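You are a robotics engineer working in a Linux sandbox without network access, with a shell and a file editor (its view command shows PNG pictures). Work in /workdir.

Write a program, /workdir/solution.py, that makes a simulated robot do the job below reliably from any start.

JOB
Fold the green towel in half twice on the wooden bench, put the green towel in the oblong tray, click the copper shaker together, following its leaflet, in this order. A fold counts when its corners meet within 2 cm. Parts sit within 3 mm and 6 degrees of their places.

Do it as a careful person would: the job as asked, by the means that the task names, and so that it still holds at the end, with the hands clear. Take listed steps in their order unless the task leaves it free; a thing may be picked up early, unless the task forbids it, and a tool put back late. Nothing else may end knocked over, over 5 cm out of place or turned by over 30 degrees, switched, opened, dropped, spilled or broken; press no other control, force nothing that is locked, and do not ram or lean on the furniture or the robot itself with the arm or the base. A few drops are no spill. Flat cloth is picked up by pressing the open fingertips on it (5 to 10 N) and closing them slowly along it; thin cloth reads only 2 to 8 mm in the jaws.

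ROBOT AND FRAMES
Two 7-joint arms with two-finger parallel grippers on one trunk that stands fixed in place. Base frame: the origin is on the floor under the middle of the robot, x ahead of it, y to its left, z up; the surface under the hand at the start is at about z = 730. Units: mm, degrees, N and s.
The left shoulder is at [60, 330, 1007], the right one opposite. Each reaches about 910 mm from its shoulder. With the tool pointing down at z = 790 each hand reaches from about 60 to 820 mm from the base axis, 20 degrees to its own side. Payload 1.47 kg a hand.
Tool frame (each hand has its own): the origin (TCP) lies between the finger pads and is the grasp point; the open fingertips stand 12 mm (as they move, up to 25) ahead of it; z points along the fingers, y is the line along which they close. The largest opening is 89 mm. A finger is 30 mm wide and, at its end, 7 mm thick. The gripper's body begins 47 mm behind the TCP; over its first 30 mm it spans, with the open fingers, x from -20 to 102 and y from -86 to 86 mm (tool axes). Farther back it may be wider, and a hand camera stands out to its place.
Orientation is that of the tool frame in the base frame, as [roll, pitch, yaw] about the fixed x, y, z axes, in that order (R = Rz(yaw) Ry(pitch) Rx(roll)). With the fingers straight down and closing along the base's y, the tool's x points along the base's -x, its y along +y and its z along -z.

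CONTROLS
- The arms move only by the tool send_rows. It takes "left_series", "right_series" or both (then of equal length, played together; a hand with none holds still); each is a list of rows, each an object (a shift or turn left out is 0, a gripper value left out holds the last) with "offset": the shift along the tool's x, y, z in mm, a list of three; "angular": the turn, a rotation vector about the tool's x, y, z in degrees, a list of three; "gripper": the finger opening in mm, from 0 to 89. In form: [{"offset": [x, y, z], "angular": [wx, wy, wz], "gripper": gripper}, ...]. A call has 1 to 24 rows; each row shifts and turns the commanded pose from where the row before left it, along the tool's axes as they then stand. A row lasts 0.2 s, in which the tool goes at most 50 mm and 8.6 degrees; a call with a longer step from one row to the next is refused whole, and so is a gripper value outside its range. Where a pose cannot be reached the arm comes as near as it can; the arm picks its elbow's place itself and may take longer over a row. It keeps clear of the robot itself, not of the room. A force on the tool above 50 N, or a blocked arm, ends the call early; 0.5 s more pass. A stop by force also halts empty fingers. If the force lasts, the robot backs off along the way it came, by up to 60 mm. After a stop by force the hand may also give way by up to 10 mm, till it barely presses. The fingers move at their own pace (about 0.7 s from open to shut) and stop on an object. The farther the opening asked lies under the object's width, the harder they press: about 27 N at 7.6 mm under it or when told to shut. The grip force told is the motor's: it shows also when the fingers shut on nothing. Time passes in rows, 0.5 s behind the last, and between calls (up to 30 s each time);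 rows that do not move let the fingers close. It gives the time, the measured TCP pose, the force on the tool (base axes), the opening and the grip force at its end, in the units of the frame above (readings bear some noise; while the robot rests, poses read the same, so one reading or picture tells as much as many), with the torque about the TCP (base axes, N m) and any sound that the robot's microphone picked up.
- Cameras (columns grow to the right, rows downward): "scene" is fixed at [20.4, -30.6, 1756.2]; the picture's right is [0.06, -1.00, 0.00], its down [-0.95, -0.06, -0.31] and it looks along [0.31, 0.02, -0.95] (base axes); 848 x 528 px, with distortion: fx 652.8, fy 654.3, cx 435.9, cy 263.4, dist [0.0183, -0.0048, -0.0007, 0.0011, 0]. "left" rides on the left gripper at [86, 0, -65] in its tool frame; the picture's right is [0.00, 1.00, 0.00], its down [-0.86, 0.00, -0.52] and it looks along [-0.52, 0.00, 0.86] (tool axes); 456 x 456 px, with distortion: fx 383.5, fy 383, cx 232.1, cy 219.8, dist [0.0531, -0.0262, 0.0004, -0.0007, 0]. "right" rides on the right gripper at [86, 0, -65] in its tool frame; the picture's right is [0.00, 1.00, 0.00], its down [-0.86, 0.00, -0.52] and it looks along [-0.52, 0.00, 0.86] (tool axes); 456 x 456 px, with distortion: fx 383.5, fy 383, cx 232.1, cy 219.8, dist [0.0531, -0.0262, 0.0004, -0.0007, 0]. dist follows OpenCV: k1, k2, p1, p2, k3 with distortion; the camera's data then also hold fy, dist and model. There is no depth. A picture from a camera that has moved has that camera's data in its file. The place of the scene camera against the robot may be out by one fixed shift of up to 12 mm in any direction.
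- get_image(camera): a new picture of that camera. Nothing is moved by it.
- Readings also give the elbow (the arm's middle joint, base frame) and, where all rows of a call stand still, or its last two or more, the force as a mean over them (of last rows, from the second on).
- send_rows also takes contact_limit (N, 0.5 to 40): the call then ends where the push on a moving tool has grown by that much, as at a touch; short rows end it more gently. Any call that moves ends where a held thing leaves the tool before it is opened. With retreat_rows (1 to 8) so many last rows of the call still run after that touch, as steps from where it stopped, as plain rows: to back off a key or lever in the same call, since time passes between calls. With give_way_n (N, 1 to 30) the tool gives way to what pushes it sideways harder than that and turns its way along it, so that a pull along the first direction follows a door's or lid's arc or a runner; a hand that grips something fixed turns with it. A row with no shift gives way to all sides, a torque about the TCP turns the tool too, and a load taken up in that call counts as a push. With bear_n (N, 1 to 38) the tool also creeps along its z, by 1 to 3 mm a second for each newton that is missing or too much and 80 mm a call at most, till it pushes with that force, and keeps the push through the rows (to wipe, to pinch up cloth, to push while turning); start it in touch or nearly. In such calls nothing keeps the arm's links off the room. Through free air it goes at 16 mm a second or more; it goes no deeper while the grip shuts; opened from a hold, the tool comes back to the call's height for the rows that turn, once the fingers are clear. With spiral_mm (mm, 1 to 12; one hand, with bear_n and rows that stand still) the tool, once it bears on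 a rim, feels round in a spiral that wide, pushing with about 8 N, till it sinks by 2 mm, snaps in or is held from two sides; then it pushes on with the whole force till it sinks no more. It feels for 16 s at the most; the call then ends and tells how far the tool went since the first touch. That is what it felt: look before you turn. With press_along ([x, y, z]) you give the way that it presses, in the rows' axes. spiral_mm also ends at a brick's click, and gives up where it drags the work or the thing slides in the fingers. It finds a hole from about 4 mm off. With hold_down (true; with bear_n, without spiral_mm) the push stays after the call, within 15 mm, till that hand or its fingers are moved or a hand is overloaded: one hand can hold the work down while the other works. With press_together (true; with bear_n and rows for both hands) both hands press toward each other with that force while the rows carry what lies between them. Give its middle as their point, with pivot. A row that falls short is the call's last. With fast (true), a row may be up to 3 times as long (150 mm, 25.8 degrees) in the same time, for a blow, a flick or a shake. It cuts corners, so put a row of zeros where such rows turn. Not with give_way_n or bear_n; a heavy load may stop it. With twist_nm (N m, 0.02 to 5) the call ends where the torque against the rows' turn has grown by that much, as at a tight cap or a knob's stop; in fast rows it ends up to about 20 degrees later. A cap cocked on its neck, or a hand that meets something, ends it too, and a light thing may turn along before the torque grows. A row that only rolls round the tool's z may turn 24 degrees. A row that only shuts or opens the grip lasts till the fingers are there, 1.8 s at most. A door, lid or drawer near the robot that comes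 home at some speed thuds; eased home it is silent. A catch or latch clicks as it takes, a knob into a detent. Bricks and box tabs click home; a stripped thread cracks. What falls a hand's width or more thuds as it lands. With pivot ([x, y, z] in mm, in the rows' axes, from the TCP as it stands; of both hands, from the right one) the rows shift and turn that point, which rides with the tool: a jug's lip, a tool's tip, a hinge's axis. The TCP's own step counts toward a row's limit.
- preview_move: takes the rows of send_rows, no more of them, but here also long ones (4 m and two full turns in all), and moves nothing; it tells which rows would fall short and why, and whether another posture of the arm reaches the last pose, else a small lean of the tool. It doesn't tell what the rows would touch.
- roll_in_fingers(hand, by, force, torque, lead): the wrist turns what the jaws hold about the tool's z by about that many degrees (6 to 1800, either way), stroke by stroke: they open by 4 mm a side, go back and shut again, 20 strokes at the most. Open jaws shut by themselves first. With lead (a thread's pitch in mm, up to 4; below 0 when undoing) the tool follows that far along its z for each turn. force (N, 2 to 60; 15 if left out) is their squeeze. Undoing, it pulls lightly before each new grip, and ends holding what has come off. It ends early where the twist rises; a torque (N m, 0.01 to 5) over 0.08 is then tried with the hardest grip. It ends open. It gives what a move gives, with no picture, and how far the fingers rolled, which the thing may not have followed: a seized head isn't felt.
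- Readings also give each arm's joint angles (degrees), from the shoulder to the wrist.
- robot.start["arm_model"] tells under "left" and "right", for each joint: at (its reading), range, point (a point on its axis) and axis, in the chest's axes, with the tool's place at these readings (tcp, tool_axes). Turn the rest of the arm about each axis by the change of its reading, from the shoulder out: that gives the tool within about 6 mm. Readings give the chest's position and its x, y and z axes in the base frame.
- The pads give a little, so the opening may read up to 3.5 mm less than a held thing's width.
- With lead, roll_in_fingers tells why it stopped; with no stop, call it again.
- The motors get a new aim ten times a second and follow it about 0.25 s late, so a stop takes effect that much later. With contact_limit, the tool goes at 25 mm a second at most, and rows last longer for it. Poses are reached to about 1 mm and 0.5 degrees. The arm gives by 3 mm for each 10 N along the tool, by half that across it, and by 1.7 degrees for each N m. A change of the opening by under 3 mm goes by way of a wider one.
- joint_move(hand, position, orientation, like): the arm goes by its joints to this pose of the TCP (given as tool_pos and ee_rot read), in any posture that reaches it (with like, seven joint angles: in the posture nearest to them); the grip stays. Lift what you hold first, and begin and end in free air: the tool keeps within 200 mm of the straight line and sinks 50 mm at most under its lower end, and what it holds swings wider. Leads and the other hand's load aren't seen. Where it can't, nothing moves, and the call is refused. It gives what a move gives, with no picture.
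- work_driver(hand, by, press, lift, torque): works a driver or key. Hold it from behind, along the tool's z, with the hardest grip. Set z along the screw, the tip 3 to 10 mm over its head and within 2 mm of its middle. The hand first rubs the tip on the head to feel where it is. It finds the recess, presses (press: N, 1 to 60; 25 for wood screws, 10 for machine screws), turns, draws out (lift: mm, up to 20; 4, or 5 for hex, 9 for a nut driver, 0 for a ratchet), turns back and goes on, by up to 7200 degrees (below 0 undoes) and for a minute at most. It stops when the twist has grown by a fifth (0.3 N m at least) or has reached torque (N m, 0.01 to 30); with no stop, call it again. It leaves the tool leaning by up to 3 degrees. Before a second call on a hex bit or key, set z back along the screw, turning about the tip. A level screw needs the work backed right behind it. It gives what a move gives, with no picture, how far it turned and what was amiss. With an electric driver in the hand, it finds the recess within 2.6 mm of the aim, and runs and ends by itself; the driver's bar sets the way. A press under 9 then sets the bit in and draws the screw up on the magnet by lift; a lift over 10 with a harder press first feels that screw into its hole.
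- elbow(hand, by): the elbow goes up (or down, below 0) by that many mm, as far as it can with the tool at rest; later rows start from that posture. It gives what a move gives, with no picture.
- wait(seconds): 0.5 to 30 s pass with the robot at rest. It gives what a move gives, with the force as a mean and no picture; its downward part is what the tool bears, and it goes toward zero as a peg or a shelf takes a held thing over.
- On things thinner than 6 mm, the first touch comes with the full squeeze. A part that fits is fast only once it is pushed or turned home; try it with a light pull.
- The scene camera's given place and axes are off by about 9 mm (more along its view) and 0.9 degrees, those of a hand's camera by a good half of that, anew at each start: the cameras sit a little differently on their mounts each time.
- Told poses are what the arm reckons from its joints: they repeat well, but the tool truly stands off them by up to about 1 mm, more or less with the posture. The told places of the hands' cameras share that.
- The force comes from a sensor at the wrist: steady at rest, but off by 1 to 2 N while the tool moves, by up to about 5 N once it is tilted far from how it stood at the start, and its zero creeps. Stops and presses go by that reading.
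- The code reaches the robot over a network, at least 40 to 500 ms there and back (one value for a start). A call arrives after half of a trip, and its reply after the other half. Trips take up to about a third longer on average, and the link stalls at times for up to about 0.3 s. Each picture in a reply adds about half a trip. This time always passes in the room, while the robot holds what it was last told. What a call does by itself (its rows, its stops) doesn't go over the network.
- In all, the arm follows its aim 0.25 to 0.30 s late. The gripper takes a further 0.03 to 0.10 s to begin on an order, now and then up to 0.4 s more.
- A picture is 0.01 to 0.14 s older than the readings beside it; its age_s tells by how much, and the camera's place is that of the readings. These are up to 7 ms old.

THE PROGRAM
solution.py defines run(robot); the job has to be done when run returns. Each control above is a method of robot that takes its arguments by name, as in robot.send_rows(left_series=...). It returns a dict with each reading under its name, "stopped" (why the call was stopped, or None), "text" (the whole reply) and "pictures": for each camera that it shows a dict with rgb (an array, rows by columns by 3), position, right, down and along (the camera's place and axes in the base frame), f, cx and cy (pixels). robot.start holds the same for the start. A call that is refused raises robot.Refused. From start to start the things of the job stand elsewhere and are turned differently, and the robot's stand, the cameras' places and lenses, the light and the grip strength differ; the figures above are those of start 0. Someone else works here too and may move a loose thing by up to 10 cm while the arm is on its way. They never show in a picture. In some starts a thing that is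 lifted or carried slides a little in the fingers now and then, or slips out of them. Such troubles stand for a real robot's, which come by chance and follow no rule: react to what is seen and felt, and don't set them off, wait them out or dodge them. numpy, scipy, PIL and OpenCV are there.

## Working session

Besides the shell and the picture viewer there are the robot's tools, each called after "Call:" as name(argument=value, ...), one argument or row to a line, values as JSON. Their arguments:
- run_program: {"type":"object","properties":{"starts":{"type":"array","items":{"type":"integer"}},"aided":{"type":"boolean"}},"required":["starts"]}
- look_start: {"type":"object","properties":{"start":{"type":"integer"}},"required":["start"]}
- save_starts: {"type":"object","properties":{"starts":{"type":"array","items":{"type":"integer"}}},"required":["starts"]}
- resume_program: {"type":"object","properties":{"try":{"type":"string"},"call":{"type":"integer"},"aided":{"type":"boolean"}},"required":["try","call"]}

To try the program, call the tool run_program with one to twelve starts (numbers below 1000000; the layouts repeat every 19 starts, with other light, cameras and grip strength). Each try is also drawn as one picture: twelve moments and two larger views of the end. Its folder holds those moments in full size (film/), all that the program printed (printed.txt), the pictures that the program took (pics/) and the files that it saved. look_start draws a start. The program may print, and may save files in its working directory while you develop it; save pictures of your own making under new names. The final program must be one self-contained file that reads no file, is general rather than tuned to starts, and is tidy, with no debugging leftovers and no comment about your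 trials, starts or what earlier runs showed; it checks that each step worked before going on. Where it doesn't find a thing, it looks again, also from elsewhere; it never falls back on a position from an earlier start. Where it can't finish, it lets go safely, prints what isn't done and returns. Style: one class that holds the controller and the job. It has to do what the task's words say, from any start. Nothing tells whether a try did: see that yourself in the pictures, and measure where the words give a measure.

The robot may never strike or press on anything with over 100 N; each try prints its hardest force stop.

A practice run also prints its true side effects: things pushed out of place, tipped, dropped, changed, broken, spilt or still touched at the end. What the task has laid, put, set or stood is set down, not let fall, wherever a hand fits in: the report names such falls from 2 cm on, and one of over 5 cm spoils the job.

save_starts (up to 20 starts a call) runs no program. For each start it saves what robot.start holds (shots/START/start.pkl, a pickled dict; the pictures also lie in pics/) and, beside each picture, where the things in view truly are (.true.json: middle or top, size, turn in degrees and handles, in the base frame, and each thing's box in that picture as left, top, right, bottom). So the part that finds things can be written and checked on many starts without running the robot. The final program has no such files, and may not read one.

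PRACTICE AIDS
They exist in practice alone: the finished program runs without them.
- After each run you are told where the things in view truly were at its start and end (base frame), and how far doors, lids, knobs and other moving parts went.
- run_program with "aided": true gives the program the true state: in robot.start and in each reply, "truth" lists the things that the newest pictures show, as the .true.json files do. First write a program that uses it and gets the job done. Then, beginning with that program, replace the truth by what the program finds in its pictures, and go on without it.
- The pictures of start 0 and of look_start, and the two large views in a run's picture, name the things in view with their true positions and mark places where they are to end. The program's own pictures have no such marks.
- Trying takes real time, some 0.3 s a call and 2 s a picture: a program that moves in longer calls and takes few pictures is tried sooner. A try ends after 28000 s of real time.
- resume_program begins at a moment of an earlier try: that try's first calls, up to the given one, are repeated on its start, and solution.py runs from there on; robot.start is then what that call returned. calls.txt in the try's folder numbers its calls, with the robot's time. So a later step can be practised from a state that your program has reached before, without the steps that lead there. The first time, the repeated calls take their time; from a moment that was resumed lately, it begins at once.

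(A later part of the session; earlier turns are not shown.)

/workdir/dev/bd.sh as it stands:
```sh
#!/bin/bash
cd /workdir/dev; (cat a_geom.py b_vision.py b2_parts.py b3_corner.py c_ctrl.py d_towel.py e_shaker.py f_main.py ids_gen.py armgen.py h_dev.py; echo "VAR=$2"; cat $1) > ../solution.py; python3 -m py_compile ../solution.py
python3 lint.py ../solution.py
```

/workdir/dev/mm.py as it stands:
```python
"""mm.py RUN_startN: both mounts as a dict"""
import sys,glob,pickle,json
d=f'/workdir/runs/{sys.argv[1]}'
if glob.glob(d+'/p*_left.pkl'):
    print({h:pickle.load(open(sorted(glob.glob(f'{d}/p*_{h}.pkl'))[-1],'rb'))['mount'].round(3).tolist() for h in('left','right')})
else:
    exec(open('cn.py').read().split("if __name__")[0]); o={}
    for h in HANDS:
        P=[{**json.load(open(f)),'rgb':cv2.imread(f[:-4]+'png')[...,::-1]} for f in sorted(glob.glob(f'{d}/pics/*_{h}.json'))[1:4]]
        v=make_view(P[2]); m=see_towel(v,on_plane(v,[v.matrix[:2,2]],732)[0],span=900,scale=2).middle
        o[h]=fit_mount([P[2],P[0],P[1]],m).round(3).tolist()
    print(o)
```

```bash
cd /workdir/dev; cat d_towel.py; cat g17.py; cat rs.sh
```

```text
    # ------------------------------------------------------------ finding the towel and the tray

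    def find_towel(self):
        """The towel's rough middle, from the scene camera or else from a hand's."""
        towel = see_towel(self.look("scene"), (550, 0), span=1400, scale=3.0)
        for hand in HANDS:
            if towel is None:
                spot = self.shoulder[hand] + [450.0, -SIDE[hand] * 130.0]
                towel = see_towel(make_view(self.view_from_above(hand, spot, 490)), spot, span=900, scale=2.0)
                self.park(hand)
        if towel is None:
            raise RuntimeError("the towel is not seen")
        return towel.middle

    def calibrate(self, hand, middle):
        """Find how the hand camera sits on its mount, from three views of the flat towel."""
        out = self.azimuth(hand, middle)
        for turn in (110, 90, 125):
            pictures = [self.view_from_above(hand, middle, 360, out + way * turn, 20.0) for way in (-1, 1)]
            mount = fit_mount([self.view_from_above(hand, middle - [60.0, 0.0], 490, 0.0, 5.0)] + pictures, middle)
            if mount is not None:
                self.mount[hand] = mount
                return
        raise RuntimeError(f"the {hand} camera's views of the towel do not agree")

    def survey_towel(self, hand, middle, layers):
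        """Measure the whole towel from above, aiming so far short of it that the fingers hide no corner."""
        height, short = {1: (490.0, 83.0), 2: (490.0, 40.0), 4: (340.0, 27.0)}[layers]
        for _ in range(4):
            view = make_view(self.view_from_above(hand, middle - [short, 0.0], height), self.mount[hand])
            towel = see_towel(view, middle, BENCH_Z + layers * LAYER)
            if towel and towel.whole and towel.middle[0] > middle[0] - 15 * layers:
                return towel
            middle, height = towel.middle if towel else self.find_towel(), min(height + 80, 520.0)
        raise RuntimeError("the towel is not seen whole")

    def find_tray(self, around):
        for shift in ((-30, 0), (60, 120), (60, -120), (-100, 250)):
            spot = np.asarray(around) + shift
            self.tray = see_tray(make_view(self.view_from_above("left", spot, 450), self.mount["left"]), spot)
            if self.tray:
                self.note_tray(self.tray)
                return self.tray
        raise RuntimeError("the tray is not seen")

    def sight_corner(self, camera, guess, way):
        """The towel's corner that points along `way`, as that camera now sees it close to `guess`."""
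        towel = see_towel(self.look(camera), guess, span=200)
        close = towel.outline[np.linalg.norm((towel.outline - guess) * [1, 3], axis=1) < 50] if towel else []
        return close[np.argmax(close @ way)] if len(close) else guess

    def sees_cloth(self, camera, spot):
        """Whether that camera sees an edge of the towel at this spot of the bench."""
        towel = see_towel(self.look(camera), spot, span=200)
        DBG("rest", 999 if towel is None else np.linalg.norm(towel.outline - spot, axis=1).min())
        return towel is not None and np.linalg.norm(towel.outline - spot, axis=1).min() < 25

    # ------------------------------------------------------------ handling cloth

    def touch(self, poses, opening, force, floor=BENCH_Z):
        """Lower the fingertips onto the cloth at these poses and bear on it."""
        low = floor + tips(opening) + 9
        ready = self.move({hand: [(pose(p, low + above, p[3], p[4:]), opening) for above in (50, 12, 0)]
                           for hand, p in poses.items()}, step=35)
        return ready and self.move({hand: [(self.where(hand), opening)] * 9 for hand in poses}, bear_n=force)

    def pinch(self, edges, depth, force, tilt, floor=BENCH_Z):
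        """Gather `depth` of cloth from an edge into the jaws: one finger pins it, the other sweeps it in.

        `edges` gives for each hand the point on the edge, the way out from the towel and the heading.
        """
        opening = depth + 6.0
        back = depth - opening / 2 - tips(opening) * np.sin(np.radians(tilt))
        poses = {hand: pose(point - outward * back, 0, heading, lean(bearing(-outward), tilt))
                 for hand, (point, outward, heading) in edges.items()}
        if not self.touch(poses, opening, force, floor):
            return False
        widths = np.append(np.linspace(opening, 0, int(opening / 5) + 3)[1:], [0, 0])
        self.move({hand: [(shifted(self.where(hand), edges[hand][1] * (w - opening) / 2,
                                   0.8 * (tips(max(w, 19)) - tips(opening))), w)
                          for w in widths] for hand in edges}, bear_n=force)
        self.note(f"pinched w{[self.width(hand) for hand in edges]}")
        return all(self.width(hand) > 1.0 for hand in edges)

    def peel(self, starts, ends, height, low, parts):
        """Peel the held edge back and carry it along these parts of an arch that ends `low` above the bench."""
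        return self.move({hand: [(pose(start[:2] + (ends[hand] - start[:2]) * part,
                                       BENCH_Z + 6 + tips(0) + height * np.sin(np.pi * part) + (low - 6) * part,
                                       start[3]), 0.0) for part in parts] for hand, start in starts.items()}, step=25)

    def lay(self, ends, onward, low):
        """Lower the held edge to `low` at `ends` and let go, the trailing finger standing still."""
        down = {hand: pose(end, low + tips(0), self.where(hand)[3]) for hand, end in ends.items()}
        self.move({hand: [(p, 0.0)] for hand, p in down.items()}, step=8)
        self.note("down")
        self.move({hand: [(shifted(p, onward * opening / 2, up), opening)
                          for opening, up in ((11, 0), (22, 0), (33, 0), (44, 0), (44, 15), (44, 60))]
                   for hand, p in down.items()}, step=15)
        self.note("opened")

    def spread(self, strokes, length, floor=BENCH_Z):
        """Smooth `length` of cloth out: one finger pins it, the other strokes lightly away from that one.

        `strokes` gives for each hand the stroke's end, its way and the heading.
        """
        tilt, force = 3.0, 6.0
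        poses = {hand: pose(end - onward * length, 0, heading, lean(bearing(onward), tilt))
                 for hand, (end, onward, heading) in strokes.items()}
        if self.touch(poses, 4.0, force, floor):
            widths = np.append(np.linspace(4, length, int(length / 5))[1:], [length] * 2)
            self.move({hand: [(shifted(self.where(hand), strokes[hand][1] * (w - 4) / 2,
                                       tips(w) - tips(4) + np.radians(tilt) * (w - 4) / 2), w)
                              for w in widths] for hand in strokes}, bear_n=force)
        self.rise(strokes, 80)

    def slide(self, ways, turn=0.0, opening=70.0, force=5.0, floor=BENCH_Z):
        """Press the open fingers on the towel, slide it and then turn it; `ways` gives each hand's start and shift."""
        starts = {hand: start for hand, (start, _) in ways.items()}
        self.rise(starts, 140)
        if (all([self.swing(hand, pose(p, BENCH_Z + 180, p[3])) for hand, p in starts.items()])
                and self.touch(starts, opening, force, floor + 5)):
            for turned in sorted({0.0, turn}, key=abs):
                self.move({hand: [(pose(p[:2] + shift, self.where(hand)[2], p[3] + turned), None)]
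                           for hand, (p, shift) in ways.items()}, step=10, turn=7.6, bear_n=force)
        self.rise(starts)
        self.note(f"slid {[np.round(w[1]).tolist() for w in ways.values()]}".replace("[","(").replace("]",")"))

    def shift_corners(self, towel, end, left, right):
        """Bear on the wide towel close to its far (end 1) or near (-1) corners and shift these as given."""
        self.slide({hand: (pose(corner(towel, end, side) - 70 * (end * towel.ahead + side * towel.left), 0,
                                bearing(-side * towel.left)), shift)
                    for hand, side, shift in (("right", -1, right), ("left", 1, left))})

    # ------------------------------------------------------------ the towel's steps

    def draw_near(self, towel, bench_edge):
        """Slide the flat towel, if need be, so that its far edge is in reach and it is clear of leaflet and tray."""
        too_far = max(distance(corner(towel, 1, side) - 55 * side * towel.left, self.shoulder[hand]) - REACH
                      for hand, side in SIDE.items())
        too_close = 50 - cKDTree(towel.outline).query(self.leaflet)[0].min(initial=1000.0)
        pull = max(min(max(too_far, too_close), towel.outline[:, 0].min() - bench_edge - 15), 0.0)
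        gap = off_tray(self.tray, towel.outline).min()
        shift = -pull * towel.ahead - (17 - gap if gap < 8 else 0.0) * self.tray.left
        DBG("pull", too_far, too_close, gap, shift)
        if np.linalg.norm(shift) < 9:
            return towel
        self.shift_corners(towel, -1, shift, shift)
        self.park("left")
        return self.survey_towel("right", towel.middle + shift, 1)

    def pull_tray_off(self, towel, caught):
        """Hold the towel down close to where it is caught, pull the tray off it by the rim and set the tray back."""
        tray, heading = self.tray, bearing(self.tray.ahead)
        spots = [caught - inset * tray.left for inset in range(60, 380, 10)]
        spot = next((spot for spot in spots if distance(spot, self.shoulder["right"]) < REACH - 35), spots[-1])
        along = np.clip((caught - tray.middle) @ tray.ahead, -98.0, 98.0)
        rim = pose(tray.middle + along * tray.ahead + (TRAY_SIZE[1] / 2 - 2) * tray.left,
                   TRAY_FLOOR_Z + 4 + tips(19), heading)
        self.swing("right", pose(spot, BENCH_Z + 180, heading))
        self.swing("left", shifted(rim, z=150))
        if (self.move({"left": [(shifted(rim, z=up), 44.0) for up in (60, 20, 0)] + [(rim, 0.0)] * 3}, step=25)
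                and self.touch({"right": pose(spot, 0, heading)}, 0.0, 10.0)):
            self.move({"right": [(self.where("right"), None)] * 8}, bear_n=36, hold_down=True)
            hardest = 0.0
            for gone in range(8, 73, 4):
                moved = self.move({"left": [(shifted(rim, gone * tray.left), 0.0)]})
                pull = -tray.left @ self.state["left_force"][:2]
                hardest = max(hardest, pull)
                self.note(f"tug {gone} {pull:.1f} {self.state['right_force']}")
                if not moved or pull < hardest / 4 - 2 or pull > 40:
                    break
            self.move({"left": [(shifted(rim, min(gone, 22) * tray.left), 0.0)]}, step=8)
        self.grip(["left"], 44.0)
        self.rise(HANDS)

    def free_towel(self, towel):
        """Make sure that the towel's edge has not stayed caught at the tray; gives the towel as it then lies."""
        for _ in range(3):
            gaps = off_tray(self.tray, towel.outline)
            DBG("free", gaps.min())
            if gaps.min() > 6:
                return towel
            self.pull_tray_off(towel, towel.outline[np.argmin(gaps)])
            self.note("freed")
            self.park("right")
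            self.find_tray(self.tray.middle)
            self.park("left")
            towel = self.survey_towel("right", towel.middle, 1)
        raise RuntimeError("the towel does not come free of the tray")

    def flatten(self, towel):
        """Draw the far corners apart if the edge between them lies in wrinkles; gives the towel as it then lies."""
        for _ in range(2):
            slack = towel.sides[2] - distance(corner(towel, 1, 1), corner(towel, 1, -1))
            DBG("slack", slack)
            if slack > 10:
                self.shift_corners(towel, 1, np.zeros(2), -slack * towel.left)
                self.park("left")
                towel = self.survey_towel("right", towel.middle, 1)
        return towel

    def first_fold(self, towel, creased):
        """Bring the far edge onto the near one with both hands; gives the folded towel.

        A creased towel is held closer to its corners, which would else follow the crease.
        """
        depth, usual = 38.0, 28 if creased else 55
        for inset, thinnest, thickest in ((usual, 2.0, 6.0), (usual - 7, 2.0, 6.0), (usual + 7, 1.0, 9.0)):
            edges = {hand: (edge_point(towel, corner(towel, 1, side) - side * inset * towel.left, towel.ahead),
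                            towel.ahead, bearing(-side * towel.left)) for hand, side in (("right", -1), ("left", 1))}
            for hand, (point, _, heading) in edges.items():
                self.swing(hand, pose(point - 70 * towel.ahead, BENCH_Z + 250, heading))
            if self.pinch(edges, depth, 7.0, 0.0) and all(thinnest < self.width(hand) < thickest for hand in HANDS):
                break
            self.lay({hand: self.where(hand) for hand in HANDS}, towel.ahead, BENCH_Z + 8)
            self.rise(HANDS)
            self.park("left")
            towel = self.survey_towel("right", towel.middle, 1)
        else:
            raise RuntimeError("the towel's far edge does not come into the jaws")

        # The upper layer is laid a little long on the left, where the drag into the tray will shorten it.
        near = {hand: corner(towel, -1, side) for hand, side in SIDE.items()}
        holds = {hand: (3 - side * inset) * towel.left
                 + ((corner(towel, 1, side) - edges[hand][0]) @ towel.ahead + depth - 2.5 - 2 * side) * towel.ahead
                 for hand, side in SIDE.items()}
        self.peel({hand: self.where(hand) for hand in HANDS},
                  {hand: near[hand] + holds[hand] + 10 * towel.ahead for hand in HANDS}, 60, 50, ARCH)
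        self.note("over")
        near = {hand: self.sight_corner(hand, near[hand], side * towel.left - towel.ahead)
                for hand, side in SIDE.items()}
        self.lay({hand: near[hand] + holds[hand] for hand in HANDS}, -towel.ahead, BENCH_Z + 8)
        self.spread({hand: (near[hand] - 40 * side * towel.left + 2 * towel.ahead, -towel.ahead, edges[hand][2])
                     for hand, side in SIDE.items()}, 80)
        self.note("FOLD1")
        self.rise(HANDS)
        self.park("right")
        strip = self.survey_towel("left", towel.middle - towel.sides[0] / 4 * towel.ahead, 2)
        DBG("sides", towel.sides, strip.sides)
        if np.abs(strip.sides * [2, 2, 1] - towel.sides).max() > FOLD_SLACK:
            raise RuntimeError("the corners of the first fold do not meet")
        return strip

    def make_room(self, towel, bench_edge):
        """Slide the once folded towel, if need be, so that it is on the bench with room for a hand at both ends."""
        hold = pose(corner(towel, -1, -1) + 66 * towel.ahead + 17 * towel.left, BENCH_Z + tips(46),
                    bearing(towel.ahead))
        points, outline = self.obstacles(PARTS[0]), cKDTree(towel.outline)

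        def merit(shift):
            gaps = [10, room(shifted(hold, shift), 48, points)]
            gaps += [outline.query(self.places[part.name] - shift)[0] - part.size / 2 + 4
                     for part in PARTS if part.name in self.places]
            from_tray = off_tray(self.tray, towel.outline + shift).min()
            from_edge = towel.outline[:, 0].min() + shift[0] - bench_edge
            return 3 * min(gaps) + min(4 * from_tray, from_tray, 16) + min(from_edge, 3) - np.linalg.norm(shift) / 5

        best = max((np.array([x, y], float) for x in range(0, 91, 10) for y in range(-30, 51, 5)), key=merit)
        DBG("room", best, merit(best), merit(np.zeros(2)))
        if merit(best) < merit(np.zeros(2)) + 4:
            return towel
        self.park("left")
        self.shift_corners(towel, -1, best, best)
        self.park("right")
        return self.survey_towel("left", towel.middle + best, 2)

    def second_fold(self, towel):
        """Bring the right end onto the left one; gives the folded towel."""
        hand = min(HANDS, key=lambda h: distance(corner(towel, -1, -SIDE[h]), self.shoulder[h]))
        if hand == "right":
            self.park("left")
            towel = self.survey_towel(hand, towel.middle, 2)
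        sides = towel.sides
        # The upper half is laid a little long and toward the robot, against what the drag into the tray will shift.
        back, spare = 3.0, 4.5
        for depth, lane, tilt, thickest in END_PINCHES:
            right, heading = -towel.left, bearing(towel.ahead)
            near, free = corner(towel, -1, 1), corner(towel, -1, -1)
            point = edge_point(towel, free + lane * towel.ahead, right)
            hold = (lane - back) * towel.ahead + ((free - point) @ right + depth - spare) * right
            self.swing(hand, pose(point - 20 * right, BENCH_Z + 200, heading))
            held = self.pinch({hand: (point, right, heading)}, depth, 8.0, tilt) and self.width(hand) < thickest
            arch = ({hand: self.where(hand)}, {hand: near + hold + 20 * right}, 95, 40)
            if held:
                tip = self.sight_corner("scene", free, right - towel.ahead)
                self.peel(*arch, ARCH[:4])
                self.note("lifted")
                lower_layer_stayed = self.sees_cloth("scene", tip) and self.sees_cloth(hand, free)
                if not lower_layer_stayed:
                    break
            # The crease that this pinch leaves will shorten the upper half and bend it toward the robot.
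            back, spare = 1.0, 8.0
            self.lay(arch[0], right, BENCH_Z + 10)
            towel = self.survey_towel(hand, towel.middle, 2)
        else:
            raise RuntimeError("the two layers of the towel's end do not come into the jaws")

        self.peel(*arch, ARCH[4:])
        self.lay({hand: near + hold}, towel.left, BENCH_Z + 14)
        for along in (lane, 25, 125):
            self.spread({hand: (near + along * towel.ahead + 6 * right, towel.left, heading)}, 84, BENCH_Z + 5)
        self.note("FOLD2")
        self.park("right")
        folded = self.survey_towel("left", towel.middle + sides[2] / 4 * towel.left, 4)
        DBG("sides", sides * [1, 1, 0.5], folded.sides)
        if np.abs(folded.sides * [1, 1, 2] - sides).max() > FOLD_SLACK:
            raise RuntimeError("the corners of the second fold do not meet")
        return folded

    def lay_in_tray(self, towel):
        """Turn the towel's long fold toward the tray and draw it in over the rim by that fold; gives the towel."""
        tray = self.find_tray(self.tray.middle)
        place = tray.middle - 290 * tray.left
        turn = 90 + bearing(tray.ahead) - bearing(towel.ahead)
        out = self.azimuth("left", (place + towel.middle) / 2)
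        self.slide({"left": (pose(towel.middle, 0, out - turn / 2), place - towel.middle)}, turn)
        towel = self.survey_towel("left", place, 4)
        if towel.sides[0] < towel.sides[2]:
            raise RuntimeError("the towel has not turned to fit the tray")
        # A deep pinch toward the open end keeps the layers together.
        for depth, lane in ((80, -27), (74, -35), (80, -15), (66, -27)):
            point = edge_point(towel, towel.middle + lane * towel.ahead, towel.left)
            width = (point - edge_point(towel, point, -towel.left)) @ towel.left
            floor = TRAY_FLOOR_Z if off_tray(tray, point) < 0 else BENCH_Z
            self.swing("left", pose(point - 40 * towel.left, BENCH_Z + 170, bearing(towel.ahead)))
            held = self.pinch({"left": (point, towel.left, bearing(towel.ahead))}, depth, 10.0, 2.0, floor)
            # The hand turns against the skewed pull and leans back, so that the leading corners clear the rim.
            heading = bearing(tray.ahead) - 0.67 * lane
            lifted = pose(self.where("left"), BENCH_Z + 46 + tips(0), heading, lean(heading + 90, 25.0))
            end = lifted[:2]
            held = held and self.move({"left": [(lifted, 0.0)]}, step=10)
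            self.note(f"lifted w{self.width('left')}")
            if held and self.width("left") > 3.8:
                end, floor = tray.middle + lane * tray.ahead + (width / 2 - depth + 21) * tray.left, TRAY_FLOOR_Z
                self.move({"left": [(shifted(lifted, end - 30 * tray.left - lifted[:2]), 0.0)]}, step=10)
            self.lay({"left": end}, tray.left, floor + 9)
            self.note("TRAY")
            towel = self.survey_towel("left", end - 30 * tray.left, 4)
            tray = self.find_tray(tray.middle)
            DBG("inside", off_tray(tray, towel.outline).max(), towel.sides)
            if off_tray(tray, towel.outline).max() < 2:
                return towel
        raise RuntimeError("the towel does not lie inside the tray")

    def even_up(self, towel, flat):
        """Stroke the upper layers back over the lowest one, if the rim has held that back, till the corners meet."""
        for allowed in (15.0, 16.0, 17.0, np.inf):
            top = see_top_corner(towel, flat, TRAY_FLOOR_Z + 5 * LAYER)
            way = shortfall(towel, top)
            DBG("short", way)
            if -way @ towel.left < allowed:
                break
            start = pose(top + 52 * towel.ahead + 28 * towel.left, 0, bearing(towel.left))
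            shift = 0.9 * (way @ towel.left + 4) * towel.left
            self.slide({"left": (start, shift)}, opening=10.0, force=4.0, floor=TRAY_FLOOR_Z)
            self.note("EVEN")
            towel = self.survey_towel("left", towel.middle, 4)
        if np.linalg.norm(way) > FOLD_SLACK:
            raise RuntimeError("the towel's corners no longer meet")
def run(robot):
    s=Dev(robot); V=s.V=VAR; s.mount.update({h:np.array(m) for h,m in V['M'].items()}); s.look('left')
    t=s.survey_towel('left',np.array(s.truth['green towel']['centre'][:2]),4); s.note('before')
    tray=s.find_tray(t.middle+[0,290]); D,lane,h=V['D'],V['lane'],V.get('h',54); extra=16
    if V.get('pics'): s.swing('right',view_pose(tray.middle+[60,-150],230,-60,58))
    point=edge_point(t,t.middle+lane*t.ahead,t.left); width=(point-edge_point(t,point,-t.left))@t.left
    s.swing('left',pose(point-40*t.left,BENCH_Z+170,bearing(t.ahead)))
    s.pinch({'left':(point,t.left,bearing(t.ahead))},D,V.get('F',10.0),V.get('T',2.0))
    b=bearing(tray.ahead); yaws=V['yaws']; tl=lean(b,V.get('roll',0))+lean(b+yaws[0]+90,V.get('pitch',0))
    lifted=pose(s.where('left'),BENCH_Z+h+tips(0),b+yaws[0],tl); s.move({'left':[(lifted,0.0)]},step=10); s.note(f"lifted w{s.width('left')}")
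    end=tray.middle+lane*tray.ahead+(width/2-D+extra)*tray.left
    s.look('left')
    for k in range(1,5):
        s.move({'left':[(pose(lifted[:2]+(end-30*tray.left-lifted[:2])*k/4,lifted[2],b+yaws[k],tl),0.0)]},step=10); s.look('left')
    s.note(f"dragged w{s.width('left')}")
    s.lay({'left':end},tray.left,TRAY_FLOOR_Z+9); s.note('TRAY'); s.survey_towel('left',tray.middle,4)
#!/bin/bash
# rs.sh TRY "k=v,..": show the last run's notes, then build g16 for the next resume
cd /workdir/dev; d=$(ls -d ../runs/* | tail -1); [ -f $d/log.txt ] && grep "  towel" $d/log.txt | grep -v "opened\| down\|slid" | sed 's/  towel//; s/ open [0-9.]*//' | cut -c1-140
[ -n "$1" ] && ./bd.sh ${3:-g16.py} "dict(M=$(python3 mm.py $1),$2)"
```

```bash
cd /workdir/dev; cat f_main.py g_run.py; wc -l *.py
```

```text
    # ------------------------------------------------------------ the job

    def do(self):
        self.rise(HANDS, 330)
        self.park("right")
        self.park("left")
        middle = self.find_towel()
        self.calibrate("left", middle)
        self.find_tray(middle + [0.0, 330.0])
        self.park("left")
        self.calibrate("right", middle)
        beside = middle - [0.0, 345.0]
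        self.find_parts(PARTS[0], beside)
        towel = self.survey_towel("right", middle, 1)
        bench_edge = see_bench_edge(towel)
        towel = self.draw_near(towel, bench_edge)
        freed = self.free_towel(towel)
        flat = self.flatten(freed)
        strip = self.first_fold(flat, creased=freed is not towel)
        towel = self.second_fold(self.make_room(strip, bench_edge))
        self.left_to_do.pop(0)
        self.even_up(self.lay_in_tray(towel), flat)
        self.left_to_do.pop(0)
        if self.V.get("shaker", 1): self.build_shaker(beside, middle)
        self.left_to_do.pop(0)

    def stand_clear(self):
        """Let go of whatever is held, close above where it rests, and take both hands away."""
        for hand in HANDS:
            if self.state[hand + "_grasp_force"] > 2:
                here = self.where(hand)
                self.move({hand: [(pose(here, BENCH_Z + 8 + tips(self.width(hand)), here[3]), None)]},
                          step=5, contact_limit=4.0)
                self.grip([hand], min(self.width(hand) + 18, OPEN))
        for hand in HANDS:
            self.park(hand)


def run(robot):
    job = Job(robot)
    try:
        job.do()
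    except (RuntimeError, robot.Refused) as trouble:
        print(f"Stopped, as {trouble}. Not done: {', '.join(job.left_to_do)}.")
    job.stand_clear()
   123 a_geom.py
     2 armgen.py
   187 b2_parts.py
    33 b3_corner.py
   184 b_vision.py
   135 c_ctrl.py
    16 cn.py
   120 core0.py
    16 crop.py
   360 d_towel.py
   311 d_towel_035.py
   318 d_towel_051.py
   334 d_towel_057.py
   351 d_towel_062.py
    86 d_towel_old.py
    31 devmix.py
     4 dr.py
    31 e1.py
    32 e10.py
    34 e2.py
    57 e3.py
    27 e4.py
    48 e5.py
   106 e6.py
    28 e7.py
    19 e8.py
    40 e9.py
   262 e_shaker.py
   172 e_shaker_old.py
     5 ed.py
    15 ev.py
    68 f1.py
    56 f2.py
    17 f2s.py
    57 f3.py
    11 f3s.py
     5 f4.py
    52 f5.py
    37 f_main.py
  1278 final_062.py
    31 g1.py
    12 g10.py
    13 g11.py
    29 g12.py
     9 g13.py
     5 g14.py
     5 g15.py
    13 g16.py
    16 g17.py
    16 g2.py
     8 g3.py
     5 g4.py
     4 g5.py
    18 g6.py
     7 g7.py
    11 g8.py
    11 g9.py
     9 g_run.py
    80 h_dev.py
    11 ids.py
     7 ids_gen.py
   236 lib0.py
    18 lint.py
     5 m1.py
    10 mkfinal.py
     2 ml.py
    12 mm.py
    36 mock.py
    14 mont.py
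     6 obj.py
     6 off.py
    13 pc.py
    11 pp.py
    19 st.py
    18 t1.py
    12 t10.py
     8 t11.py
    11 t12.py
    11 t13.py
    15 t14.py
    14 t15.py
     8 t2.py
    15 t3.py
    14 t4.py
    10 t5.py
     8 t6.py
    14 t7.py
    15 t8.py
    14 t9.py
    19 tr.py
   116 vis0.py
    54 x6.py
  6152 total
```

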